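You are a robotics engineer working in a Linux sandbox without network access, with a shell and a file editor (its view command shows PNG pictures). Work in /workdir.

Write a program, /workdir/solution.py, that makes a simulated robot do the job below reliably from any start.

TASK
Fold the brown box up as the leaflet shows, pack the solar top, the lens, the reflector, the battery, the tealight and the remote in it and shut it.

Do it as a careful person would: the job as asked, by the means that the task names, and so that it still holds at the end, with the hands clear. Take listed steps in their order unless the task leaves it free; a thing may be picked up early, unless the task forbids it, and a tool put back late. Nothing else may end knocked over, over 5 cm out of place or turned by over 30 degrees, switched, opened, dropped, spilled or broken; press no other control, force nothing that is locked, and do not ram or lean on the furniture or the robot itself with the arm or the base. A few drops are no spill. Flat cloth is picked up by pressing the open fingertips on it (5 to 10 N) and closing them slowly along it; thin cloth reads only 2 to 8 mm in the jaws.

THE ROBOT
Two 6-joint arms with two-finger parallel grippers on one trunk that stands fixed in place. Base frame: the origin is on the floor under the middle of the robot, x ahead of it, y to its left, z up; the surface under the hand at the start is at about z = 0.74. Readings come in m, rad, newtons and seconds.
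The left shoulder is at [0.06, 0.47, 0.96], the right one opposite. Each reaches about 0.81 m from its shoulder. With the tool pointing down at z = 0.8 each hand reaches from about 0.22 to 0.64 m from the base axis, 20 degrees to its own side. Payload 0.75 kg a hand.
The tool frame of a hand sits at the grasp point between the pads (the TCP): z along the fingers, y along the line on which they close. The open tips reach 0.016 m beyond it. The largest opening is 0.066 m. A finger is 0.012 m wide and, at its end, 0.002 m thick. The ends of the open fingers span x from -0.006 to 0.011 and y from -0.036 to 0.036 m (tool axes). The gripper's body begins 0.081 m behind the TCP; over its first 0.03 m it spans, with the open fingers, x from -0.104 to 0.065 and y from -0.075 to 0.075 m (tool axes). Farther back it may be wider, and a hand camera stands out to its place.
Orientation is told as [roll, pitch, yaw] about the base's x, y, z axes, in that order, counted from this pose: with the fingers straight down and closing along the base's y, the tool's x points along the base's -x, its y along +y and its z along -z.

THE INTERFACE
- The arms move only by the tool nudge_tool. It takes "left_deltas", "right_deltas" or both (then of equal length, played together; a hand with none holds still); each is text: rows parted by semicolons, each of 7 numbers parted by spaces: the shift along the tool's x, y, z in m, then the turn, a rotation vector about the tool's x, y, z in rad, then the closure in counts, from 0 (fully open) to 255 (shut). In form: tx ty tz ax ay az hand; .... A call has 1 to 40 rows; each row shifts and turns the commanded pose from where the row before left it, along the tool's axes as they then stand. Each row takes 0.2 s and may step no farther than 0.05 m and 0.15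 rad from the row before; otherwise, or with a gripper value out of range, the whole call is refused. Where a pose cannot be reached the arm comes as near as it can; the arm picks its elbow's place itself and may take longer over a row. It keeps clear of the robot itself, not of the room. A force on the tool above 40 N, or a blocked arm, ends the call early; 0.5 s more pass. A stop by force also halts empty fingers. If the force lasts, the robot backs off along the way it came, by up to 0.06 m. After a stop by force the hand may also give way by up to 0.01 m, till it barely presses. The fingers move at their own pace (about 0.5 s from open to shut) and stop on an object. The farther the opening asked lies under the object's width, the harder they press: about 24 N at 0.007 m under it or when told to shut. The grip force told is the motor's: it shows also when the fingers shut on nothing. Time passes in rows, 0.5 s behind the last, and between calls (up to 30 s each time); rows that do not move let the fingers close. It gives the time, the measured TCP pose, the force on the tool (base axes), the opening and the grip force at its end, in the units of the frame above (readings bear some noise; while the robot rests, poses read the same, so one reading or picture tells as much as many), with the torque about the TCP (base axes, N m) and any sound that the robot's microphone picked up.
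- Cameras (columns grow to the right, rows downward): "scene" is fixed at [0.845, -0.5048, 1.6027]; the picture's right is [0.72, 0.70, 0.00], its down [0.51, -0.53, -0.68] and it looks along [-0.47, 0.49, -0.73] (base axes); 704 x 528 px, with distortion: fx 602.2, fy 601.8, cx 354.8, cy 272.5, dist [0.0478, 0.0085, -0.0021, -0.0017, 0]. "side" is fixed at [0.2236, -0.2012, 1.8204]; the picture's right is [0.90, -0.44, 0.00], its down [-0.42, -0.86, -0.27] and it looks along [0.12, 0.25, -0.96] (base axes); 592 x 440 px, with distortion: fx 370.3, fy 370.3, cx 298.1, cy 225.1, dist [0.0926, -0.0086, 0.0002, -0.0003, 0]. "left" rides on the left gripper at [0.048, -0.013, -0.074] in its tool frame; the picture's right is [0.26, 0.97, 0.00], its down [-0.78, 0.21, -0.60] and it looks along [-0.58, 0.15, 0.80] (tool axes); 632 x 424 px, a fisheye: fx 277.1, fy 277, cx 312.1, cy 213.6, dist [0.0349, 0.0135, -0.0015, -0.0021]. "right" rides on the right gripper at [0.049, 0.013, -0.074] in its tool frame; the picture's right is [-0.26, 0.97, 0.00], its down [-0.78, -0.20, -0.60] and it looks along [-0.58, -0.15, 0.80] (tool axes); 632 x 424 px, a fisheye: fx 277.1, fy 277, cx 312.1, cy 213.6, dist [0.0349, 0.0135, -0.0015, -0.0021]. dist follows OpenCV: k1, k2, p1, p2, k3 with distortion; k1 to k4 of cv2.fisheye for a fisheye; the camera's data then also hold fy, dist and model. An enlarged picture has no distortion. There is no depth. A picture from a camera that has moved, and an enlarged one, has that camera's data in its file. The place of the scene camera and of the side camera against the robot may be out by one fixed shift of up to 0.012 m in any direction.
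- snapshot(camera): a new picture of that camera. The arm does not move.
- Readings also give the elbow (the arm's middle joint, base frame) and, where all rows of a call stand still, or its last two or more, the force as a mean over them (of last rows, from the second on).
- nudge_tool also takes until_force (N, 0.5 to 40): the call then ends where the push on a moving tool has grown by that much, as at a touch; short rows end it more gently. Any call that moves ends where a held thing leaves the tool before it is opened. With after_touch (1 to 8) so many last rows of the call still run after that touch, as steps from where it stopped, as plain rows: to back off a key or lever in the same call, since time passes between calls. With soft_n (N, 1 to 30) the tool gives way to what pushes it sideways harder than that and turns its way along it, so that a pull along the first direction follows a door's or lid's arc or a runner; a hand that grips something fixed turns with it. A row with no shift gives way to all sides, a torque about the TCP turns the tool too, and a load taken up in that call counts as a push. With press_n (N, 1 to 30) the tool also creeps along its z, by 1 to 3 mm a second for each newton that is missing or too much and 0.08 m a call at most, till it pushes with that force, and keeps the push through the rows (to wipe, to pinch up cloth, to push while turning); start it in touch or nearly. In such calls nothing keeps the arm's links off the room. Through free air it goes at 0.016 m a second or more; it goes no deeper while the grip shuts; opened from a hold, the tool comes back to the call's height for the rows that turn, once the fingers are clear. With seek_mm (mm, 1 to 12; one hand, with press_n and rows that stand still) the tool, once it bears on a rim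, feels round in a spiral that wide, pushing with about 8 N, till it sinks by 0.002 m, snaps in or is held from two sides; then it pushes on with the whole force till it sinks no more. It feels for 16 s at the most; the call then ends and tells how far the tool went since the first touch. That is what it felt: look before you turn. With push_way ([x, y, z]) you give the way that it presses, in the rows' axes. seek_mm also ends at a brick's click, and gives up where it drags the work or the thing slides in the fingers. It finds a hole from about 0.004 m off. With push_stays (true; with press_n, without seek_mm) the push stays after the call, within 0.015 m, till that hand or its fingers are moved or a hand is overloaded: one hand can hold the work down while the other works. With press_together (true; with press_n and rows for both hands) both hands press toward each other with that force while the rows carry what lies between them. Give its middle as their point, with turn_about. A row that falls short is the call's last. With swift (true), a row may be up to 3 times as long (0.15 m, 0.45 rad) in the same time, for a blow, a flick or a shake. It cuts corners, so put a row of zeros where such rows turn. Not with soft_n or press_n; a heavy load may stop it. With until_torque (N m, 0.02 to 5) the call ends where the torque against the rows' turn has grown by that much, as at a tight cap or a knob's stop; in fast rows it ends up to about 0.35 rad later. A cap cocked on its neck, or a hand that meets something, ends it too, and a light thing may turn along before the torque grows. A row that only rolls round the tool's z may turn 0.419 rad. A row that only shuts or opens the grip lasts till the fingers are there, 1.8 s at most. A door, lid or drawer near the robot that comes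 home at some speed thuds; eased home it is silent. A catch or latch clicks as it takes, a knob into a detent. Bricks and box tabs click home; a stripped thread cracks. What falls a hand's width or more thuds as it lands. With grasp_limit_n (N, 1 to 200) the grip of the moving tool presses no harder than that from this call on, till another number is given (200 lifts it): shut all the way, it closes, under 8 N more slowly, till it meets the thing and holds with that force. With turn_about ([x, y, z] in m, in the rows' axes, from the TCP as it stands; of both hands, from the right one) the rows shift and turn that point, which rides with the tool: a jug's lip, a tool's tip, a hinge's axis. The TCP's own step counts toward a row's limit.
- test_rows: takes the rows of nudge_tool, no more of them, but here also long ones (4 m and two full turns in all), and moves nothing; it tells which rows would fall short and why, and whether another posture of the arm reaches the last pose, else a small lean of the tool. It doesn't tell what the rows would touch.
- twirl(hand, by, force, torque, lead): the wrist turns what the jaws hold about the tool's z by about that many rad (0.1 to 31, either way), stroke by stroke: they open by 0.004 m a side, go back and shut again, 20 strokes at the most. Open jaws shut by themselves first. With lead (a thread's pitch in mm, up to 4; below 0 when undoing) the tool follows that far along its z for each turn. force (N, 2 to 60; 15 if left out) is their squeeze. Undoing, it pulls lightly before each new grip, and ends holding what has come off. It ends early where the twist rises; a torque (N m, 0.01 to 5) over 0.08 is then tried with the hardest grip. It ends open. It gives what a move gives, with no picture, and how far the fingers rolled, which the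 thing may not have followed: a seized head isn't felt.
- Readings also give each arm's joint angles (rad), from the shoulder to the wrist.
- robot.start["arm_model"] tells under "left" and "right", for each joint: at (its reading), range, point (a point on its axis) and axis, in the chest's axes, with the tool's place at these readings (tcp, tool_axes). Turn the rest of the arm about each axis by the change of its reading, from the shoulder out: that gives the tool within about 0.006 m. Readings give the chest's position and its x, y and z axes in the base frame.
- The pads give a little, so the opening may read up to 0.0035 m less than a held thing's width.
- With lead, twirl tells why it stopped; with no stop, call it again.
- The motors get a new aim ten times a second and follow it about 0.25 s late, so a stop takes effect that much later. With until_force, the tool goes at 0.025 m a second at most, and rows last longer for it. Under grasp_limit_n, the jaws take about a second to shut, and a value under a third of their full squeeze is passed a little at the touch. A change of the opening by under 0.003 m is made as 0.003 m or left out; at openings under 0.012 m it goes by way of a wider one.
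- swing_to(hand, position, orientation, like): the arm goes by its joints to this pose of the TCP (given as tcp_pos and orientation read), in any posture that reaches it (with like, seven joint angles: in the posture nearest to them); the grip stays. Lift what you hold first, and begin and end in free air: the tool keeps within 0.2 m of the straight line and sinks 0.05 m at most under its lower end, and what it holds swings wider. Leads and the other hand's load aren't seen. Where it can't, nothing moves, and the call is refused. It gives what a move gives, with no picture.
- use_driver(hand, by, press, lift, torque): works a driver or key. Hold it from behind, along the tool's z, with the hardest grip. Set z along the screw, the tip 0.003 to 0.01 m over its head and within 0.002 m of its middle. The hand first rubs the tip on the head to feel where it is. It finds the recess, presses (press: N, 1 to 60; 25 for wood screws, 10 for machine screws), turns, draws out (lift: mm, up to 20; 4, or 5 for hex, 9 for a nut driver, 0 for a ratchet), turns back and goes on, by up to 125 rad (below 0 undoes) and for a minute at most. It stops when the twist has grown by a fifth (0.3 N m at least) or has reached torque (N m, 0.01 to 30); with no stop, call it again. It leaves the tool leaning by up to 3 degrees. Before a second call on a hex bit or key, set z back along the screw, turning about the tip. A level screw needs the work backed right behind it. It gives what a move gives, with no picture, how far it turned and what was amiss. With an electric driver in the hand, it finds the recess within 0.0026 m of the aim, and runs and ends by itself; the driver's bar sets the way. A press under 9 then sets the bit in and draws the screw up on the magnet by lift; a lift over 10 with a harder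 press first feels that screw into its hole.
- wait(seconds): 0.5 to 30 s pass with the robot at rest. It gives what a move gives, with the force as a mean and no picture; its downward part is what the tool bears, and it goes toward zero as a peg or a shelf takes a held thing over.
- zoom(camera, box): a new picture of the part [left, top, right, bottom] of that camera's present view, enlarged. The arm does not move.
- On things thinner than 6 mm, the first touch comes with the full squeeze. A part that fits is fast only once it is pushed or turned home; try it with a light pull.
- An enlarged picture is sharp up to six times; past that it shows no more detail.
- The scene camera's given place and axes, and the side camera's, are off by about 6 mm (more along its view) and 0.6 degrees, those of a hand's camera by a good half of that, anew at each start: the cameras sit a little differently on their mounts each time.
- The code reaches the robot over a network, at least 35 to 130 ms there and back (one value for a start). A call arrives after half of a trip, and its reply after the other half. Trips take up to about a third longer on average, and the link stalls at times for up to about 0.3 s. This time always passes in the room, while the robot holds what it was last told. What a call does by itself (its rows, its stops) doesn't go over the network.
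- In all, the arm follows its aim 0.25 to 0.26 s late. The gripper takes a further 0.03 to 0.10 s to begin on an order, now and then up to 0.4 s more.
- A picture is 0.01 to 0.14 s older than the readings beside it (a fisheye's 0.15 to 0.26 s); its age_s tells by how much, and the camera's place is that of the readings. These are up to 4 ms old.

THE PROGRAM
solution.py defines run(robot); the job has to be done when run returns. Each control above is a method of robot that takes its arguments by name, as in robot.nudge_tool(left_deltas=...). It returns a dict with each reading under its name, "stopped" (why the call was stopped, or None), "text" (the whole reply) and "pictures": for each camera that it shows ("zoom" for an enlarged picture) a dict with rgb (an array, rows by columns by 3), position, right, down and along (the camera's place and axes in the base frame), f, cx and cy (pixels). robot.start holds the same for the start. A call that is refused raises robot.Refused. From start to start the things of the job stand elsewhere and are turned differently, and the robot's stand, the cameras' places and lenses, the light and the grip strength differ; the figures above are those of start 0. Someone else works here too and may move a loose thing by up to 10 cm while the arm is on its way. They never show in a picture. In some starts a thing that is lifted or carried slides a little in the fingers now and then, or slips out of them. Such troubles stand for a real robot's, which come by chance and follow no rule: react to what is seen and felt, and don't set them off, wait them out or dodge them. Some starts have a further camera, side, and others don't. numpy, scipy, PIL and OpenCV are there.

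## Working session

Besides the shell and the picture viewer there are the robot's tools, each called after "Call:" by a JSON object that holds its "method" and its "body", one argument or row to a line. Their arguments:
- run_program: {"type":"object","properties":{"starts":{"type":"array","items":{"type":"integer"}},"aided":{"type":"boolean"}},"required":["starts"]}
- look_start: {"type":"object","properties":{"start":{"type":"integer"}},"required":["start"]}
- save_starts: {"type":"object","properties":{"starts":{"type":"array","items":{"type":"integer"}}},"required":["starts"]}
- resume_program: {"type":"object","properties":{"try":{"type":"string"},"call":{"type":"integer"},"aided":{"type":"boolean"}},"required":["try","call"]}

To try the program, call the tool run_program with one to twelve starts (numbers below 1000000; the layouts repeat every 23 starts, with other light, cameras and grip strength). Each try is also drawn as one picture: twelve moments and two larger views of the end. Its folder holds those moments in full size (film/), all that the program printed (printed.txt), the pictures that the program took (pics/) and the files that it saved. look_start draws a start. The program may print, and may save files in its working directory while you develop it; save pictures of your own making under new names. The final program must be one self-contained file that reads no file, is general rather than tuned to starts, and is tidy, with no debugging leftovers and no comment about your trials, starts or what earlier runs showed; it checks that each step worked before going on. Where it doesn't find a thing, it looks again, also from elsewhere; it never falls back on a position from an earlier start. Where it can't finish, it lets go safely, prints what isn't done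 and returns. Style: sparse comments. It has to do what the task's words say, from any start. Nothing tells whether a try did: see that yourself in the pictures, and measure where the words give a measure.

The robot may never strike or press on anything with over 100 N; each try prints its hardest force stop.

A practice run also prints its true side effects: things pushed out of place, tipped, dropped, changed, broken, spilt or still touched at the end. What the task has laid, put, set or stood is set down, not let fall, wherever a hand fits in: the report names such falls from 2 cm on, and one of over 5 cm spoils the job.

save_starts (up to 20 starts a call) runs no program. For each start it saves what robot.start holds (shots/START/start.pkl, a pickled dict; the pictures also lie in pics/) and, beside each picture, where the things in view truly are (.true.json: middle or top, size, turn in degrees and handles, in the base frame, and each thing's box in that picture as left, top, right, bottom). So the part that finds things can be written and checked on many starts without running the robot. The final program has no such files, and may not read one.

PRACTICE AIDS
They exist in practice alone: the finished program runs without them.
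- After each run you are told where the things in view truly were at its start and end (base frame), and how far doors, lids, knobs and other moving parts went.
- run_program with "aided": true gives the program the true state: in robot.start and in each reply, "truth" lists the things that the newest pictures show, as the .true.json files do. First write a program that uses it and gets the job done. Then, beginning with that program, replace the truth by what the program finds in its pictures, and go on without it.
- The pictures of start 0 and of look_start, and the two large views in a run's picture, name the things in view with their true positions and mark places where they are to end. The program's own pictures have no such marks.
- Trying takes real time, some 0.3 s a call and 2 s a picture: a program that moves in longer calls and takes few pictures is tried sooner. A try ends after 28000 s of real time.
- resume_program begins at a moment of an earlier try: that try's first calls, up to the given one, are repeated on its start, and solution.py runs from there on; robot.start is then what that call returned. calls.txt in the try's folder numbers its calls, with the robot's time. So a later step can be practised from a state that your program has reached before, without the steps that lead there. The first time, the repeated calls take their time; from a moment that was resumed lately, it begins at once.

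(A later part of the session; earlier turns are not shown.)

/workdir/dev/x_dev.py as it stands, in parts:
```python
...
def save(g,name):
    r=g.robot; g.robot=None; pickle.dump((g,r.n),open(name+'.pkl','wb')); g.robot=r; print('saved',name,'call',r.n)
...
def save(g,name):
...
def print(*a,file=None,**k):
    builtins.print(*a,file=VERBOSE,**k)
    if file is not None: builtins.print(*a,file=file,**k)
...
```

View /tmp/c171.png

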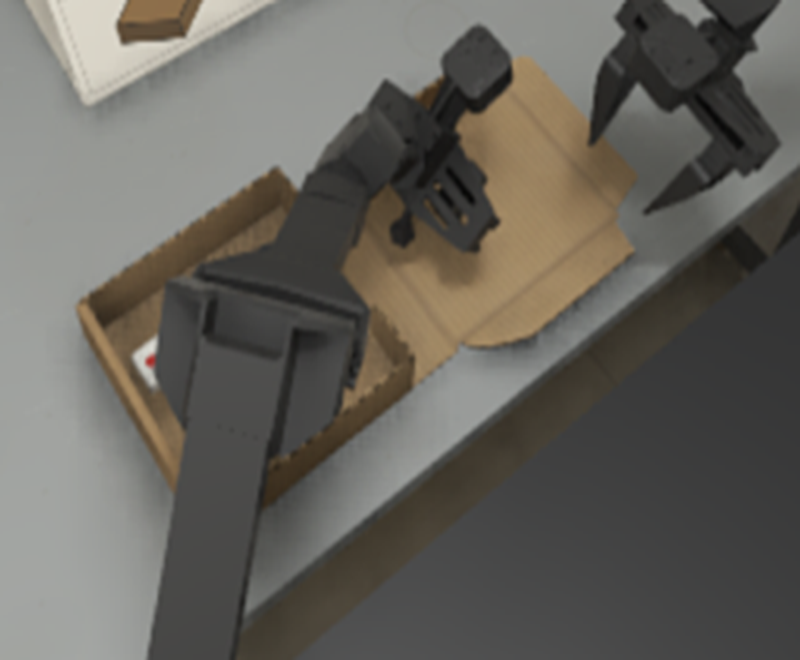

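View /tmp/sheet_packed.png

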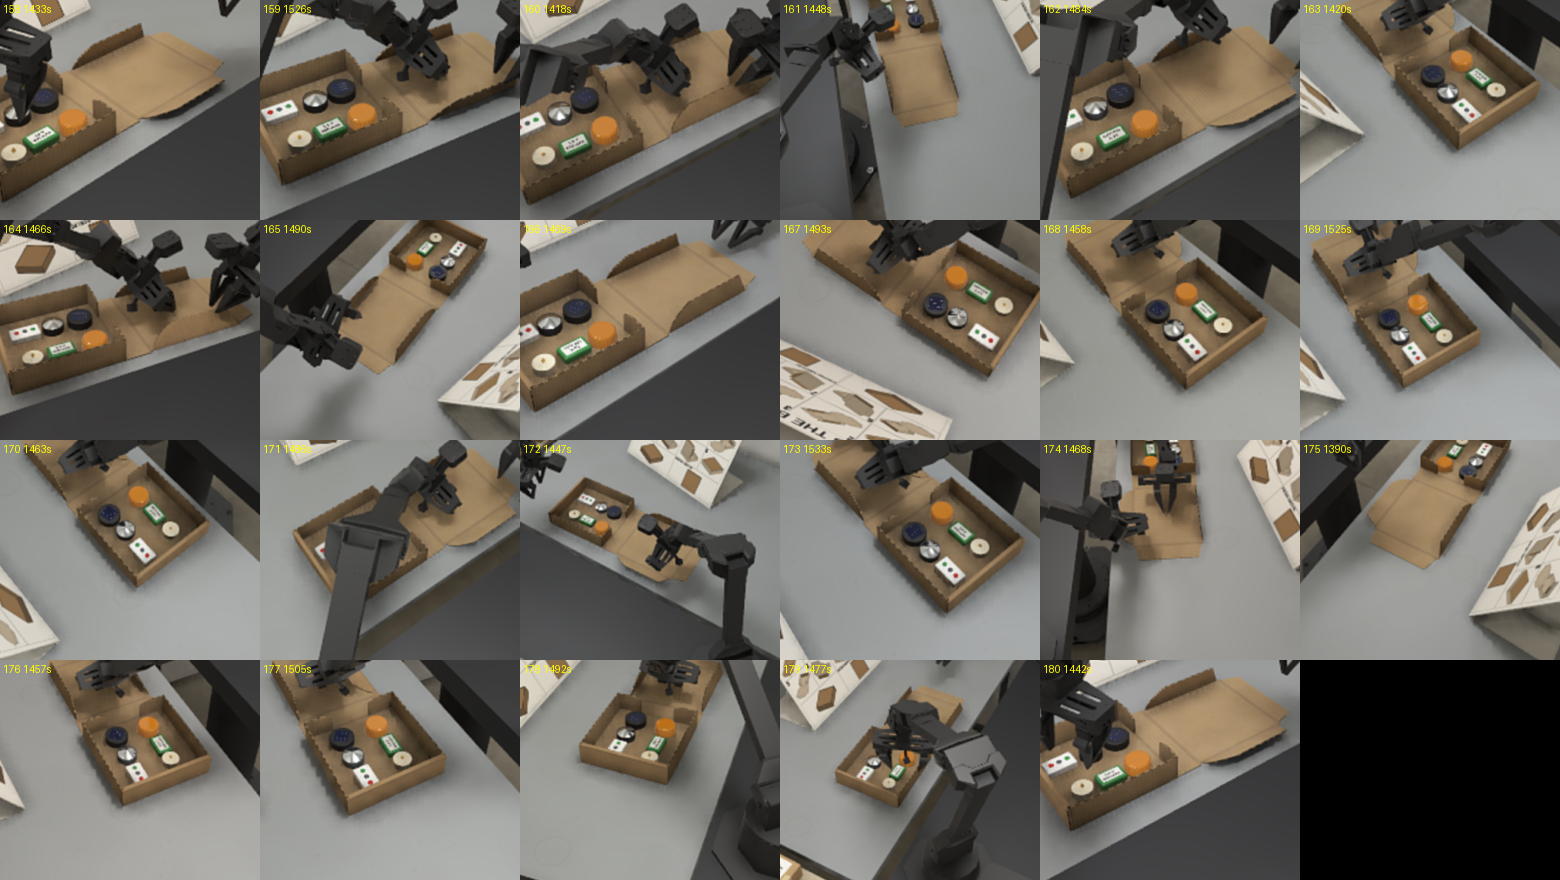

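View /tmp/sheet_end.png

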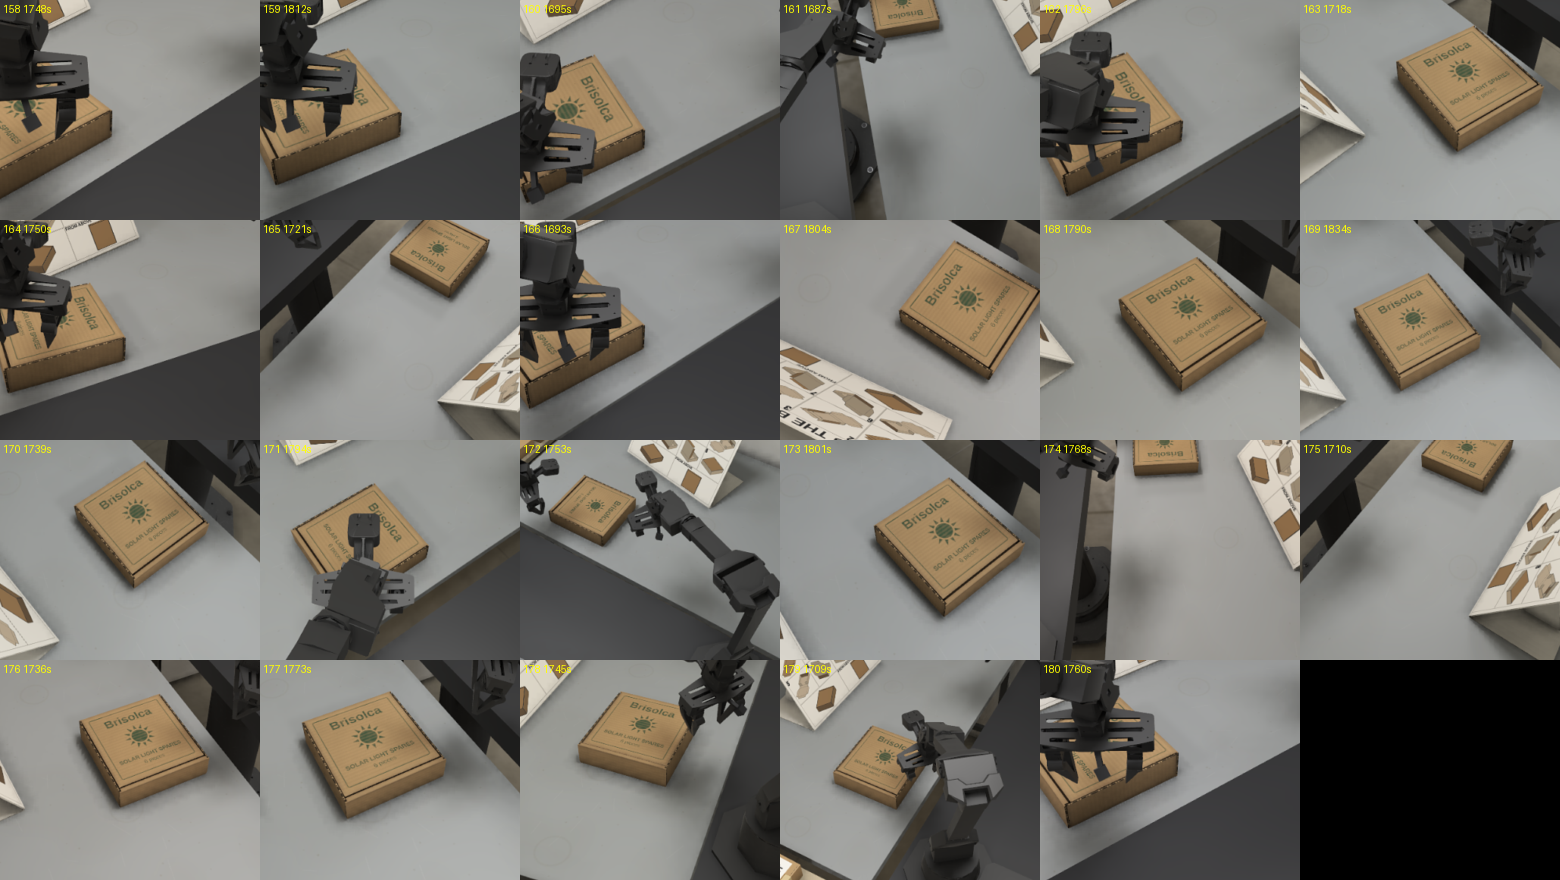

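```bash
cd /workdir; sed -n 1230,1568p solution.py
```

```text
                overhang = max((x - .5 * z).max() - .02, 0) * (P[0, 3] > .5)
                twist = np.abs(joints[0] - joints[2])[3:].max() + np.abs(joints[0] - arm.aim)[3:].max()
                found.append((abs(lean - 15) + 6 * twist + 3000 * tight + 1000 * overhang, take, put))
    if not found:
        raise Trouble('a thing lies out of reach')
    return min(found, key=lambda grasp: grasp[0])[1:]


def hover_over(rig, arm, take, gap):
    T = take @ shift(0, 0, -.03)
    way = to_vector(inv(arm.goal) @ T)
    if np.linalg.norm(way[:3]) > .02 or np.linalg.norm(way[3:]) > .2:
        if arm.goal[2, 3] < TABLE + .09:
            rig.move({arm: [shift(0, 0, .05) @ arm.goal]})
        rig.travel({arm: (shift(0, 0, .06) @ T, OPEN)})
    rig.move({arm: [(T, gap)]}, step=.02)
    rig.settle([arm], .002)


def grasp(rig, arm, item, take):
    """Goes down and shuts the fingers. True where the item is between them."""
    rig.move({arm: [(take @ shift(0, 0, -.025), item.opening), take]}, step=.01)
    if (arm.now - take)[2, 3] < .008:
        rig.settle([arm], .002, 2)
        rig.move({arm: [(take, 0), take, take]})
        if item.fills(arm.opening):
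            return True
    rig.move({arm: [(take, item.opening), take, shift(0, 0, .08) @ take]}, step=.02)
    arm.astray = True
    return False


def bring(rig, arm, take, put, B):
    """Carries what the hand holds low over the table, and higher only over the tray."""
    way = [shift(0, 0, .04) @ take]
    before, after = (apply(inv(B), T[:3, 3])[1] for T in (take, put))
    if before > .19:
        way.append(shift(0, 0, .04) @ take @ from_vector(to_vector(inv(take) @ put) * (before - .175) / (before - after)))
    rig.move({arm: way + [shift(0, 0, .034) @ way[-1], shift(0, 0, .072) @ put]}, step=.02)


def set_down(rig, arm, item, put):
    """Lowers what the hand holds and lets it go. True where it was still there."""
    rig.move({arm: [shift(0, 0, .03) @ put]}, step=.015)
    rig.settle([arm], .002)
    rig.move({arm: [put, arm.pushing(put, -2 * Z)]}, step=.008)
    held = item.fills(arm.opening)
    rig.move({arm: [(put, item.width + .007), put, put, shift(0, 0, .08) @ put]}, step=.015)
    return held


def viewpoint(x, y, height, heading, tilt):
    return pose(rot(Z, heading) @ rot(Y, -tilt) @ DOWN, (x, y, TABLE + height))


LOW_STANDS = viewpoint(-.13, .11, .2, -70, 4), viewpoint(-.14, -.3, .2, 26, 15)
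HIGH_STANDS = viewpoint(-.14, .16, .29, -71, 14), viewpoint(-.14, -.33, .29, 25, 14)
LID_STANDS = viewpoint(-.17, .08, .17, -35, 15), viewpoint(-.15, -.32, .29, 56, 25)
TABLE_VIEWS = [viewpoint(.4, .42, .24, -60, 15), viewpoint(.44, .19, .28, 35, 0), viewpoint(.44, .31, .28, 35, 0), viewpoint(.31, .2, .25, -80, -5)]
CALIBRATION = [(60, 25, 0, (.36, .1, .9)), (90, 45, 0, (.40, .02, .84)), (0, 30, 10, (.3, .05, .88)), (-30, 20, -10, (.3, 0, .92)),
               (120, 35, 20, (.5, .1, .87)), (160, 30, 10, (.5, .12, .92)), (90, 10, -15, (.4, .12, .85)), (45, 10, 20, (.38, .08, .86))]
PLATFORM = shift(0, 0, TABLE), .37, 1.4, .1


class Job:
    """The steps of the task, and what is known of the box (its frame B and its creases' angles) and of the things to pack."""

    def __init__(self, robot):
        self.rig, self.B, self.angles = Rig(robot), None, dict(FLAT)
        self.seen, self.packed, self.holding = {}, {}, None
        self.cut_short = False

    def find_blank(self):
        rig = self.rig
        views = [rig.view(rig.robot.start, camera) for camera in rig.robot.start['pictures']]
        self.B = search_box(views, shift(.45, 0, TABLE), FLAT, (), .24, range(0, 360, 10), .02)
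        for _ in range(2):
            if self.calibrate():
                return self.survey()
        raise Trouble('the blank is not to be seen')

    def calibrate(self):
        """Looks at the flat blank from several poses, to learn where the hands and their cameras truly are."""
        rig, sightings, x, first, misfit = self.rig, [], np.zeros(39), self.B, np.inf
        aside = {arm: pose(DOWN, [.3, side * .42, TABLE + .26]) for arm, side in zip(rig.arms, (1, -1))}
        rig.travel({arm: (T, OPEN) for arm, T in aside.items()})
        for arm, side in zip(rig.arms, (1, -1)):
            for i, (heading, lean, tilt, place) in enumerate(CALIBRATION):
                R = rot(X, -side * lean) @ rot(Y, -tilt) @ rot(Z, -side * heading) @ DOWN
                T = pose(R, np.multiply(place, [1, side, 1]) - [0, .1 * (side < 0), 0])
                rig.move({arm: [T]}) if i else rig.travel({arm: T})
                view = rig.look(arm.name)
                found = search_box([view], self.B, FLAT, (), .06, range(-12, 13, 3), .01)
                camera, information, count = best_sight(view, [self.B, found])
                if count > 60:
                    sightings.append((arm, view.q, camera, whitener(information)))
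                    x, self.B, misfit = calibrate(rig.arms, sightings, first, x)
                    if misfit > 2 and len(sightings) > 1:
                        sightings.pop()
                        x, self.B, misfit = calibrate(rig.arms, sightings, first, x)
            rig.move({arm: [aside[arm]]})
        return misfit < 2 and all(sum(sighting[0] is arm for sighting in sightings) > 4 for arm in rig.arms)

    def look_from(self, stands):
        rig, middle = self.rig, np.clip(self.B[:2, 3], [.37, -.13], [.48, .22])
        rig.travel({arm: (shift(middle, 0) @ T, arm.gap if self.holding else OPEN) for arm, T in zip(rig.arms, stands)})
        return [rig.look('left'), rig.look('right', 0)]

    def survey(self, moved=()):
        """Looks at the box with both hands' cameras, and again from elsewhere if it isn't as expected."""
        lid_up = 'back wall' in moved or self.angles['back wall'] > 20
        views = self.look_from(HIGH_STANDS) + self.look_from(LID_STANDS) if lid_up else self.look_from(LOW_STANDS)
        B, angles, quality = track(views, self.B, self.angles, moved)
        if quality < (.5 if lid_up else .72):
            views += self.look_from(LOW_STANDS if lid_up else HIGH_STANDS)
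            B, angles, quality = track(views, self.B, self.angles, moved, [crease for crease in FLAT if crease not in (*FRONT[1:], 'lid')])
        if quality < .5:
            raise Trouble('the box is not to be made out')
        self.B = B
        self.angles.update(angles)

    def until(self, what, done, act, moved=(), station=None, tries=3, needed=True):
        """Acts, with the box at its station, and looks at the creases that should have moved, till they are as they should be."""
        for _ in range(tries):
            if done():
                return
            if station:
                self.bring_box(*station)
            stops = self.rig.stops
            try:
                act()
            except Trouble as trouble:
                print(f'While {what}: {trouble}')
                self.stand_clear()
            self.cut_short = self.rig.stops > stops
            self.survey(moved)
        if needed and not done():
            raise Trouble(what + ' did not work')

    def bring_box(self, x, y, distance):
        G, move = shift(x, y, TABLE), carry if self.angles['front wall'] > 80 else drag

        def there(slack=1):
            off = to_vector(inv(G) @ self.B) / slack
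            return np.linalg.norm(off[:2]) < distance and abs(np.degrees(off[5])) < 3

        def act():
            move(self.rig, self.B, G)
            self.B = self.B @ from_vector(.9 * to_vector(inv(self.B) @ G))

        self.until('moving the box', there, act, tries=5, needed=False)
        if not there(3):
            raise Trouble('the box cannot be brought into reach')

    @staticmethod
    def misread(arm):
        """The room to add where the robot takes that hand to be nearer to its platform than it is."""
        T = pose(DOWN, (.25, 0, .8))
        return .7 * np.clip((T - arm.forward(arm.reach(T)))[0, 3], 0, .018)

    def fold_sides(self):
        rig, angles = self.rig, self.angles
        for_rim = {-1: (.412 + self.misread(rig.left), -.083, .008), 1: (.395, -.083, .008)}
        for sx in ENDS:
            side, other = f'{ENDS[sx]} side', f'{ENDS[-sx]} side'
            self.until(f'creasing the {side}', lambda: angles[side] > 4.5, lambda: crease_side(rig, self.B, sx, angles[other] < 4.5),
                       [side], for_rim[-sx], needed=False)
        for sx in 1, -1:
            side, ears = f'{ENDS[sx]} side', [f'{ENDS[sx]} {end} ear' for end in ('front', 'back')]
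            self.until(f'folding the {side} up', lambda: angles[side] > (87 if self.cut_short else 79),
                       lambda: fold_side(rig, self.B, sx, max(angles[side], 9), 162), [side, *ears], for_rim[sx], 5)

    def fold_ears(self):
        for sy, end in (1, 'front'), (-1, 'back'):
            ears = {sx: f'{ENDS[sx]} {end} ear' for sx in ENDS}

            def out():
                return {sx: self.angles[ear] for sx, ear in ears.items() if self.angles[ear] < 70}

            self.until(f'folding the {end} ears in', lambda: not out(), lambda: fold_ears(self.rig, self.B, sy, out(), 158),
                       list(ears.values()), (.394, -.089, .012))

    def fold_front(self):
        rig, angles, wall = self.rig, self.angles, ['front wall']

        def roll():
            if angles['front wall'] < 20:
                self.bring_box(.408 + self.misread(rig.right), -.092, .009)
                self.until('creasing the front wall', lambda: angles['front wall'] > 4, lambda: crease_front(rig, self.B), wall, needed=False)
            roll_front(rig, self.B, [angles[crease] for crease in FRONT])

        def upright():
            return angles['front wall'] > 80 and angles['wall top'] > 70

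        for _ in range(3):
            self.until('folding the front wall', upright, roll, wall)
            for press in press_front, seat_front:
                self.until('seating the tabs', lambda: rig.clicks >= 2 or not upright(), lambda: press(rig, self.B), wall, tries=1, needed=False)
        if not upright():
            raise Trouble('the front wall does not stay folded')

    def find(self, name):
        """Where an item lies: on the table, or else in the tray."""
        rig, arm = self.rig, self.rig.left
        for T in TABLE_VIEWS:
            if name in self.seen:
                return True
            rig.travel({arm: (T, OPEN)})
            view = rig.look('left')
            for other in set(ITEMS) - set(self.seen) - set(self.packed):
                matches = [match_item(view, ITEMS[other], shift(x, y, TABLE), .05, .002)
                           for x in np.arange(.25, .7, .1) for y in np.arange(.12, .55, .1)]
                likeness, P = max([m for m in matches if np.abs(apply(inv(self.B), m[1][:3, 3])[:2]).max() > .12], key=lambda m: m[0])
                if likeness > .54:
                    self.seen[other] = P
        if name not in self.seen:
            matches = [match_item(view, ITEMS[name], self.B @ shift(x, y, CARD), .015, .002, CARD_LOOK)
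                       for x in np.arange(-.075, .08, .03) for y in np.arange(-.075, .08, .03)]
            free = [m for m in matches if all(np.linalg.norm((m[1] - Q)[:2, 3]) > .03 for Q in self.packed.values())]
            likeness, P = max(free, key=lambda m: m[0])
            if likeness > .45:
                self.seen[name] = P
        return name in self.seen

    def plan(self, name):
        item = ITEMS[name]
        others = [(P, ITEMS[n].length, ITEMS[n].width, ITEMS[n].height + .005) for n, P in {**self.seen, **self.packed}.items() if n != name]
        return plan_grasp(self.rig.left, item, self.seen[name], self.slot(name), others + tray_walls(self.B) + [PLATFORM])

    def slot(self, name):
        return self.B @ pose(rot(Z, 90), (*ITEMS[name].slot, CARD))

    def aim_at(self, name):
        """Brings the hand just over an item, looking till it is sure of its place. Gives the poses to take and put it, or None."""
        rig, arm = self.rig, self.rig.left
        take, put = self.plan(name)
        for _ in range(4):
            hover_over(rig, arm, take, OPEN)
            view, P = rig.look('left'), self.seen[name]
            likeness, P = match_item(view, ITEMS[name], P, .03, .001, CARD_LOOK if P[2, 3] > TABLE + CARD / 2 else (0, 0, 0))
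            if likeness < .45:
                break
            self.seen[name] = P
            take, put = self.plan(name)
            off = to_vector(inv(arm.goal) @ take @ shift(0, 0, -.03))
            if np.linalg.norm(off[:3]) < .008 and np.linalg.norm(off[3:]) < .2:
                return take, put
        rig.move({arm: [shift(0, 0, .07) @ arm.goal]})

    def put_in(self, name):
        rig, arm, item = self.rig, self.rig.left, ITEMS[name]
        poses = self.find(name) and self.aim_at(name)
        self.seen.pop(name, None)
        if not poses or not grasp(rig, arm, item, poses[0]):
            return False
        take, put = poses
        self.holding = item, take
        bring(rig, arm, take, put, self.B)
        if item.fills(arm.opening):
            view = rig.look('left')
            B, _, quality = fit_box([view], self.B, self.angles, spans=(.008, .005, .003, .003))
            if quality < .5 or np.linalg.norm((B - self.B)[:2, 3]) > .012:
                put = inv(self.B) @ put
                self.survey()
                put = self.B @ put
                rig.travel({arm: shift(0, 0, .09) @ put})
        if item.fills(arm.opening) and set_down(rig, arm, item, put):
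            self.packed[name] = self.slot(name)
        else:
            self.seen.clear()
        self.holding = None
        return name in self.packed

    def pack(self):
        self.bring_box(.39, .02, .012)
        for name in ITEMS:
            for _ in range(5):
                if self.put_in(name):
                    break
            else:
                raise Trouble(f'could not pack the {name}')
        self.survey()

    def fold_lid(self):
        rig, angles, station = self.rig, self.angles, (.402, .19, .018)
        self.bring_box(.4, .183, .008)
        for sx in 1, -1:
            wing = f'{ENDS[sx]} wing'
            self.until(f'creasing the {wing}', lambda: angles[wing] > 10, lambda: raise_wing(rig, self.B, sx), [wing], station)
            self.until(f'folding the {wing} in', lambda: angles[wing] > 92, lambda: fold_wing(rig, self.B, sx, angles[wing], 174), [wing], station, 4)
        self.until('folding the flap in', lambda: angles['flap'] > 49, lambda: fold_flap(rig, self.B, angles['flap'], 103), ['flap'], station)

    def shut(self):
        rig, angles = self.rig, self.angles

        def lid():
            return angles['back wall'] + angles['lid']

        def act():
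            if lid() < 120:
                self.bring_box(.402, .192, .022)
                press_front(rig, self.B)
            elif angles['flap'] < 40:
                raise Trouble('the flap has come unfolded')
            shut_lid(rig, self.B, lid())
            angles.update({'near wing': 90, 'far wing': 90, 'flap': 88})

        self.until('raising the lid', lambda: lid() > 30, lambda: raise_lid(rig, self.B), ['back wall'], (.4, .19, .022))
        self.until('shutting the lid', lambda: lid() > 174 and angles['flap'] > 45, act, ['back wall', 'flap'], tries=2)

    def stand_clear(self):
        """Sets down what the left hand carries, and lifts both hands away open."""
        rig = self.rig
        if self.holding:
            item, take = self.holding
            rig.move({rig.left: [shift(0, 0, .08) @ take]})
            set_down(rig, rig.left, item, take)
        for arm in rig.arms:
            T = arm.now
            rig.move({arm: [(T, max(arm.gap, .03)), T, T @ shift(0, 0, -max(TABLE + .17 - T[2, 3], 0))]}, step=.015)


def run(robot):
    job = Job(robot)
    steps = [('find the blank', job.find_blank), ('fold the sides up', job.fold_sides), ('fold the ears in', job.fold_ears),
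             ('fold and lock the front wall', job.fold_front), ('pack the things', job.pack),
             ('fold the wings and the flap', job.fold_lid), ('shut the lid', job.shut)]
    try:
        while steps:
            steps[0][1]()
            steps.pop(0)
    except (Trouble, robot.Refused) as trouble:
        print(f'Stopped: {trouble}. Not done:', ', '.join(name for name, _ in steps))
        try:
            job.stand_clear()
        except (Trouble, robot.Refused) as trouble:
            print(f'Could not clear the hands: {trouble}')
    else:
        print('The box is folded, packed and shut.')
```

```bash
cd /workdir; python3 - <<'E'
import glob
from PIL import Image, ImageDraw
fs=sorted(glob.glob('runs/094_start171/pics/*_left.png'))
print([f.split('/')[-1][:3] for f in fs])
pick=[fs[-9],fs[-7],fs[-4],fs[-1]]
S=Image.new('RGB',(632*2,424*2))
for i,f in enumerate(pick):
    im=Image.open(f).convert('RGB'); ImageDraw.Draw(im).text((3,3),f.split('/')[-1],fill=(255,255,0))
    S.paste(im,((i%2)*632,(i//2)*424))
S.save('/tmp/w171.png')
E
for d in runs/093_start* runs/094_start*; do grep -H -i -E "stop|force" $d/calls.txt | cut -c1-200 | head -3; done; head -5 runs/094_start170/calls.txt | cut -c1-200
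```

```text
['000', '009', '013', '017', '020', '024', '028', '032', '035', '073', '088', '123', '136', '170', '182', '227', '241', '254', '300', '312', '355', '395', '406', '430', '476', '486', '507', '518', '522', '526', '532', '543', '548', '558', '563', '574', '580', '592', '598', '607', '612', '621', '632', '667', '710', '743', '783', '824', '847', '851', '893', '897']
1 11.1 s nudge_tool
2 14.9 s nudge_tool
3 15.6 s swing_to
4 16.4 s swing_to
5 23.4 s nudge_tool
```

View /tmp/w171.png

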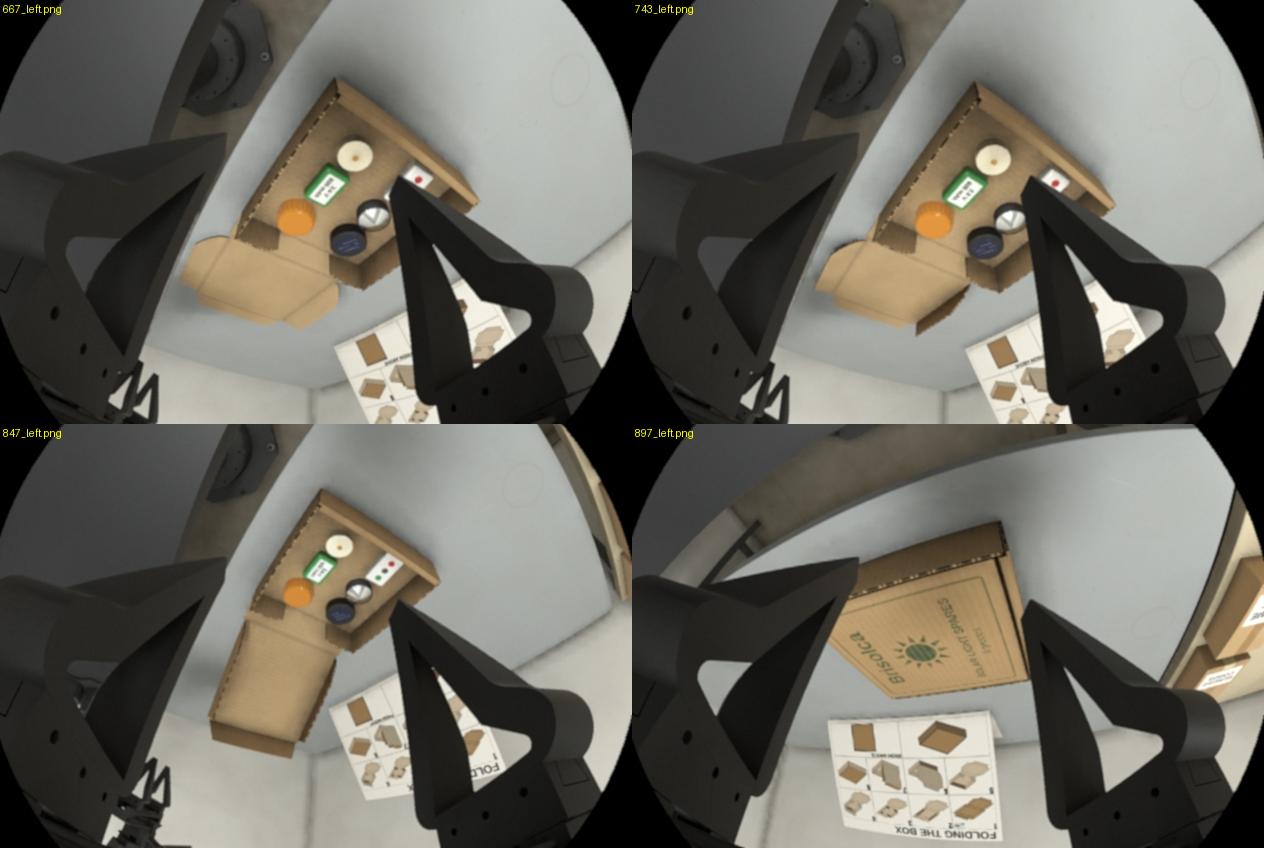

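```bash
cd /workdir; grep -n -E "note\(|open\(|pickle|truth|import os|TODO|debug|#" solution.py; grep -n "print(" solution.py; python3 -m pyflakes solution.py 2>&1 | head
```

```text
90:        self.astray = True  # the commanded pose isn't known till a swing has set it
1362:                print(f'While {what}: {trouble}')
1562:        print(f'Stopped: {trouble}. Not done:', ', '.join(name for name, _ in steps))
1566:            print(f'Could not clear the hands: {trouble}')
1568:        print('The box is folded, packed and shut.')
python3.13: No module named pyflakes
```

Call:
{"method": "run_program", "body": {
  "starts": [5003,18777,40210,99991,123456,250001,333337,480123,612345,777001,850050,999983]
}}

```text
start 5003: the program ran to its end; ended at 1681 s after 806 calls; force stops 0; side effects: none; picture: runs/095_start5003/film.png
truly, at the start (base frame, m): brown box middle [0.426, -0.06, 0.741], turned -170.0 degrees; solar top middle [0.374, 0.211, 0.75], turned 6.0 degrees; brown box inside top [0.426, -0.061, 0.743], turned -170.0 degrees; lens middle [0.293, 0.24, 0.751], turned 7.0 degrees; reflector middle [0.479, 0.223, 0.752], turned -28.0 degrees; battery middle [0.452, 0.295, 0.748], turned 18.0 degrees; tealight middle [0.547, 0.243, 0.753], turned -6.0 degrees; remote middle [0.644, 0.225, 0.748], turned 11.0 degrees; brown box right side middle [0.301, -0.082, 0.741], turned to 0.0 degrees (shut 90.0, open 0.0); brown box right front ear middle [0.277, 0.048, 0.741], turned to -0.0 degrees (shut 90.0, open 0.0); brown box front wall middle [0.402, 0.071, 0.741], turned to -0.0 degrees (shut 90.0, open 0.0); brown box right back ear middle [0.325, -0.212, 0.741], turned to 0.0 degrees (shut 90.0, open 0.0); brown box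 wall top middle [0.397, 0.099, 0.741], turned to -0.0 degrees (shut 90.0, open 0.0); brown box back wall middle [0.45, -0.19, 0.741], turned to -0.0 degrees (shut 90.0, open 0.0); brown box inner wall middle [0.392, 0.127, 0.741], turned to 0.0 degrees (shut 90.0, open 0.0); brown box left side middle [0.551, -0.037, 0.741], turned to 0.0 degrees (shut 90.0, open 0.0)
truly, at the end (base frame, m): brown box middle [0.405, 0.193, 0.741], turned 179.0 degrees; solar top middle [0.445, 0.133, 0.753], turned -9.0 degrees; brown box inside top [0.405, 0.191, 0.743], turned 179.0 degrees; lens middle [0.364, 0.132, 0.754], turned -9.0 degrees; reflector middle [0.444, 0.186, 0.755], turned -44.0 degrees; tealight middle [0.365, 0.244, 0.756], turned -51.0 degrees; remote middle [0.447, 0.248, 0.751], turned -91.0 degrees; brown box right front ear middle [0.333, 0.297, 0.767], turned to 89.6 degrees (shut 90.0, open 0.0); brown box right side middle [0.303, 0.194, 0.767], turned to 90.0 degrees (shut 90.0, open 0.0); brown box right lid wing middle [0.31, 0.19, 0.772], turned to 96.7 degrees (shut 90.0, open 0.0); brown box wall top middle [0.406, 0.296, 0.793], turned to 88.2 degrees (shut 90.0, open 0.0); brown box lid flap middle [0.406, 0.288, 0.771], turned to 87.2 degrees (shut 90.0, open 0.0); brown box inner wall middle [0.406, 0.292, 0.768], turned to 91.0 degrees (shut 90.0, open 0.0); brown box front wall middle [0.406, 0.299, 0.767], turned to 89.4 degrees (shut 90.0, open 0.0); brown box lid middle [0.405, 0.185, 0.792], turned to 92.5 degrees (shut 90.0, open 0.0); brown box right back ear middle [0.331, 0.09, 0.767], turned to 89.5 degrees (shut 90.0, open 0.0)
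truly, parts that move: brown box right side turns from 90 (shut) to 0 (open) degrees: 0 at the start, -0.1 to 155.4 on the way, 90 at the end; brown box right front ear turns from 90 (shut) to 0 (open) degrees: -0 at the start, -61.4 to 156.9 on the way, 89.6 at the end; brown box front wall turns from 90 (shut) to 0 (open) degrees: -0 at the start, -0.1 to 90.5 on the way, 89.4 at the end; brown box right back ear turns from 90 (shut) to 0 (open) degrees: 0 at the start, -61.4 to 154.9 on the way, 89.5 at the end; brown box wall top turns from 90 (shut) to 0 (open) degrees: -0 at the start, -0 to 98.4 on the way, 88.2 at the end; brown box back wall turns from 90 (shut) to 0 (open) degrees: -0 at the start, -3.2 to 90.5 on the way, 87.6 at the end; brown box inner wall turns from 90 (shut) to 0 (open) degrees: 0 at the start, 0 to 110.7 on the way, 91 at the end; brown box left side turns from 90 (shut) to 0 (open) degrees: 0 at the start, 0 to 157.7 on the way, 90.5 at the end
The box is folded, packed and shut.

start 18777: the program ran to its end; ended at 1676 s after 803 calls; force stops 0; side effects: none; picture: runs/095_start18777/film.png
truly, at the start (base frame, m): brown box middle [0.409, -0.054, 0.741], turned 161.0 degrees; solar top middle [0.319, 0.25, 0.75], turned 31.0 degrees; brown box inside top [0.409, -0.056, 0.743], turned 161.0 degrees; lens middle [0.34, 0.389, 0.751], turned -17.0 degrees; reflector middle [0.54, 0.197, 0.752], turned 15.0 degrees; battery middle [0.459, 0.392, 0.748], turned -10.0 degrees; tealight middle [0.477, 0.296, 0.753], turned 32.0 degrees; remote middle [0.587, 0.371, 0.748], turned -4.0 degrees; brown box right side middle [0.289, -0.013, 0.741], turned to 0.0 degrees (shut 90.0, open 0.0); brown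 box right back ear middle [0.247, -0.138, 0.741], turned to 0.0 degrees (shut 90.0, open 0.0); brown box right front ear middle [0.331, 0.112, 0.741], turned to -0.0 degrees (shut 90.0, open 0.0); brown box back wall middle [0.367, -0.179, 0.741], turned to -0.0 degrees (shut 90.0, open 0.0); brown box front wall middle [0.452, 0.071, 0.741], turned to -0.0 degrees (shut 90.0, open 0.0); brown box wall top middle [0.461, 0.099, 0.741], turned to -0.0 degrees (shut 90.0, open 0.0); brown box inner wall middle [0.47, 0.125, 0.741], turned to 0.0 degrees (shut 90.0, open 0.0); brown box left side middle [0.53, -0.095, 0.741], turned to 0.0 degrees (shut 90.0, open 0.0)
truly, at the end (base frame, m): brown box middle [0.402, 0.195, 0.741], turned 179.0 degrees; solar top middle [0.44, 0.132, 0.753], turned 15.0 degrees; brown box inside top [0.402, 0.194, 0.743], turned 179.0 degrees; lens middle [0.362, 0.135, 0.754], turned -78.0 degrees; reflector middle [0.442, 0.187, 0.755], turned -31.0 degrees; battery middle [0.363, 0.199, 0.751], turned -90.0 degrees; tealight middle [0.368, 0.252, 0.756], turned 2.0 degrees; remote middle [0.444, 0.248, 0.751], turned -91.0 degrees; brown box right front ear middle [0.332, 0.3, 0.767], turned to 89.6 degrees (shut 90.0, open 0.0); brown box right side middle [0.301, 0.197, 0.767], turned to 90.0 degrees (shut 90.0, open 0.0); brown box right lid wing middle [0.307, 0.193, 0.771], turned to 95.0 degrees (shut 90.0, open 0.0); brown box wall top middle [0.404, 0.299, 0.793], turned to 88.8 degrees (shut 90.0, open 0.0); brown box lid flap middle [0.404, 0.291, 0.769], turned to 86.7 degrees (shut 90.0, open 0.0); brown box inner wall middle [0.404, 0.295, 0.768], turned to 90.4 degrees (shut 90.0, open 0.0); brown box front wall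 middle [0.404, 0.302, 0.767], turned to 89.4 degrees (shut 90.0, open 0.0); brown box lid middle [0.402, 0.188, 0.791], turned to 93.0 degrees (shut 90.0, open 0.0)
truly, parts that move: brown box right side turns from 90 (shut) to 0 (open) degrees: 0 at the start, -0.1 to 152.1 on the way, 90 at the end; brown box right back ear turns from 90 (shut) to 0 (open) degrees: 0 at the start, -49.7 to 150.9 on the way, 89.5 at the end; brown box right front ear turns from 90 (shut) to 0 (open) degrees: -0 at the start, -49.7 to 155.3 on the way, 89.6 at the end; brown box back wall turns from 90 (shut) to 0 (open) degrees: -0 at the start, -3.1 to 90.5 on the way, 87.6 at the end; brown box front wall turns from 90 (shut) to 0 (open) degrees: -0 at the start, -0.1 to 90.6 on the way, 89.4 at the end; brown box wall top turns from 90 (shut) to 0 (open) degrees: -0 at the start, -0 to 98.4 on the way, 88.8 at the end; brown box inner wall turns from 90 (shut) to 0 (open) degrees: 0 at the start, 0 to 111 on the way, 90.4 at the end; brown box left side turns from 90 (shut) to 0 (open) degrees: 0 at the start, 0 to 156.9 on the way, 90.4 at the end
The box is folded, packed and shut.

start 40210: the program ran to its end; ended at 1775 s after 832 calls; force stops 0; side effects: none; picture: runs/095_start40210/film.png
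truly, at the start (base frame, m): brown box middle [0.434, -0.053, 0.741], turned -154.0 degrees; solar top middle [0.353, 0.225, 0.75], turned 29.0 degrees; brown box inside top [0.435, -0.054, 0.743], turned -154.0 degrees; lens middle [0.348, 0.354, 0.751], turned 23.0 degrees; reflector middle [0.466, 0.218, 0.752], turned 12.0 degrees; battery middle [0.453, 0.402, 0.748], turned 21.0 degrees; tealight middle [0.535, 0.268, 0.753], turned -5.0 degrees; remote middle [0.545, 0.345, 0.748], turned 27.0 degrees; brown box right front ear middle [0.262, 0.01, 0.741], turned to -0.0 degrees (shut 90.0, open 0.0); brown box front wall middle [0.376, 0.066, 0.741], turned to -0.0 degrees (shut 90.0, open 0.0); brown box wall top middle [0.364, 0.092, 0.741], turned to -0.0 degrees (shut 90.0, open 0.0); brown box right side middle [0.32, -0.109, 0.741], turned to 0.0 degrees (shut 90.0, open 0.0); brown box inner wall middle [0.351, 0.118, 0.741], turned to 0.0 degrees (shut 90.0, open 0.0); brown box left front ear middle [0.49, 0.122, 0.741], turned to -0.0 degrees (shut 90.0, open 0.0); brown box right back ear middle [0.378, -0.227, 0.741], turned to 0.0 degrees (shut 90.0, open 0.0); brown box left side middle [0.549, 0.003, 0.741], turned to 0.0 degrees (shut 90.0, open 0.0)
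truly, at the end (base frame, m): brown box middle [0.409, 0.197, 0.741], turned 178.0 degrees; solar top middle [0.446, 0.134, 0.753], turned 12.0 degrees; brown box inside top [0.409, 0.195, 0.743], turned 178.0 degrees; lens middle [0.367, 0.134, 0.754], turned -23.0 degrees; reflector middle [0.446, 0.188, 0.755], turned -5.0 degrees; battery middle [0.368, 0.197, 0.751], turned -92.0 degrees; tealight middle [0.37, 0.253, 0.756], turned -53.0 degrees; remote middle [0.452, 0.253, 0.751], turned -92.0 degrees; brown box right side middle [0.308, 0.2, 0.767], turned to 90.0 degrees (shut 90.0, open 0.0); brown box right front ear middle [0.34, 0.302, 0.767], turned to 89.6 degrees (shut 90.0, open 0.0); brown box right lid wing middle [0.314, 0.196, 0.77], turned to 95.2 degrees (shut 90.0, open 0.0); brown box wall top middle [0.412, 0.3, 0.793], turned to 89.3 degrees (shut 90.0, open 0.0); brown box lid flap middle [0.412, 0.292, 0.767], turned to 86.3 degrees (shut 90.0, open 0.0); brown box lid middle [0.409, 0.19, 0.791], turned to 93.4 degrees (shut 90.0, open 0.0); brown box inner wall middle [0.412, 0.297, 0.768], turned to 89.9 degrees (shut 90.0, open 0.0); brown box front wall middle [0.412, 0.304, 0.767], turned to 89.4 degrees (shut 90.0, open 0.0)
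truly, parts that move: brown box right front ear turns from 90 (shut) to 0 (open) degrees: -0 at the start, -68.2 to 157 on the way, 89.6 at the end; brown box front wall turns from 90 (shut) to 0 (open) degrees: -0 at the start, -0.1 to 90.6 on the way, 89.4 at the end; brown box wall top turns from 90 (shut) to 0 (open) degrees: -0 at the start, -0 to 98.5 on the way, 89.3 at the end; brown box right side turns from 90 (shut) to 0 (open) degrees: 0 at the start, 0 to 157.8 on the way, 90 at the end; brown box inner wall turns from 90 (shut) to 0 (open) degrees: 0 at the start, 0 to 110.5 on the way, 89.9 at the end; brown box left front ear turns from 90 (shut) to 0 (open) degrees: -0 at the start, -72.5 to 157 on the way, 89.6 at the end; brown box right back ear turns from 90 (shut) to 0 (open) degrees: 0 at the start, -68.1 to 153.9 on the way, 89.5 at the end; brown box left side turns from 90 (shut) to 0 (open) degrees: 0 at the start, 0 to 159 on the way, 90.7 at the end
The box is folded, packed and shut.

start 99991: the program ran to its end; ended at 1686 s after 784 calls; force stops 0; side effects: none; picture: runs/095_start99991/film.png
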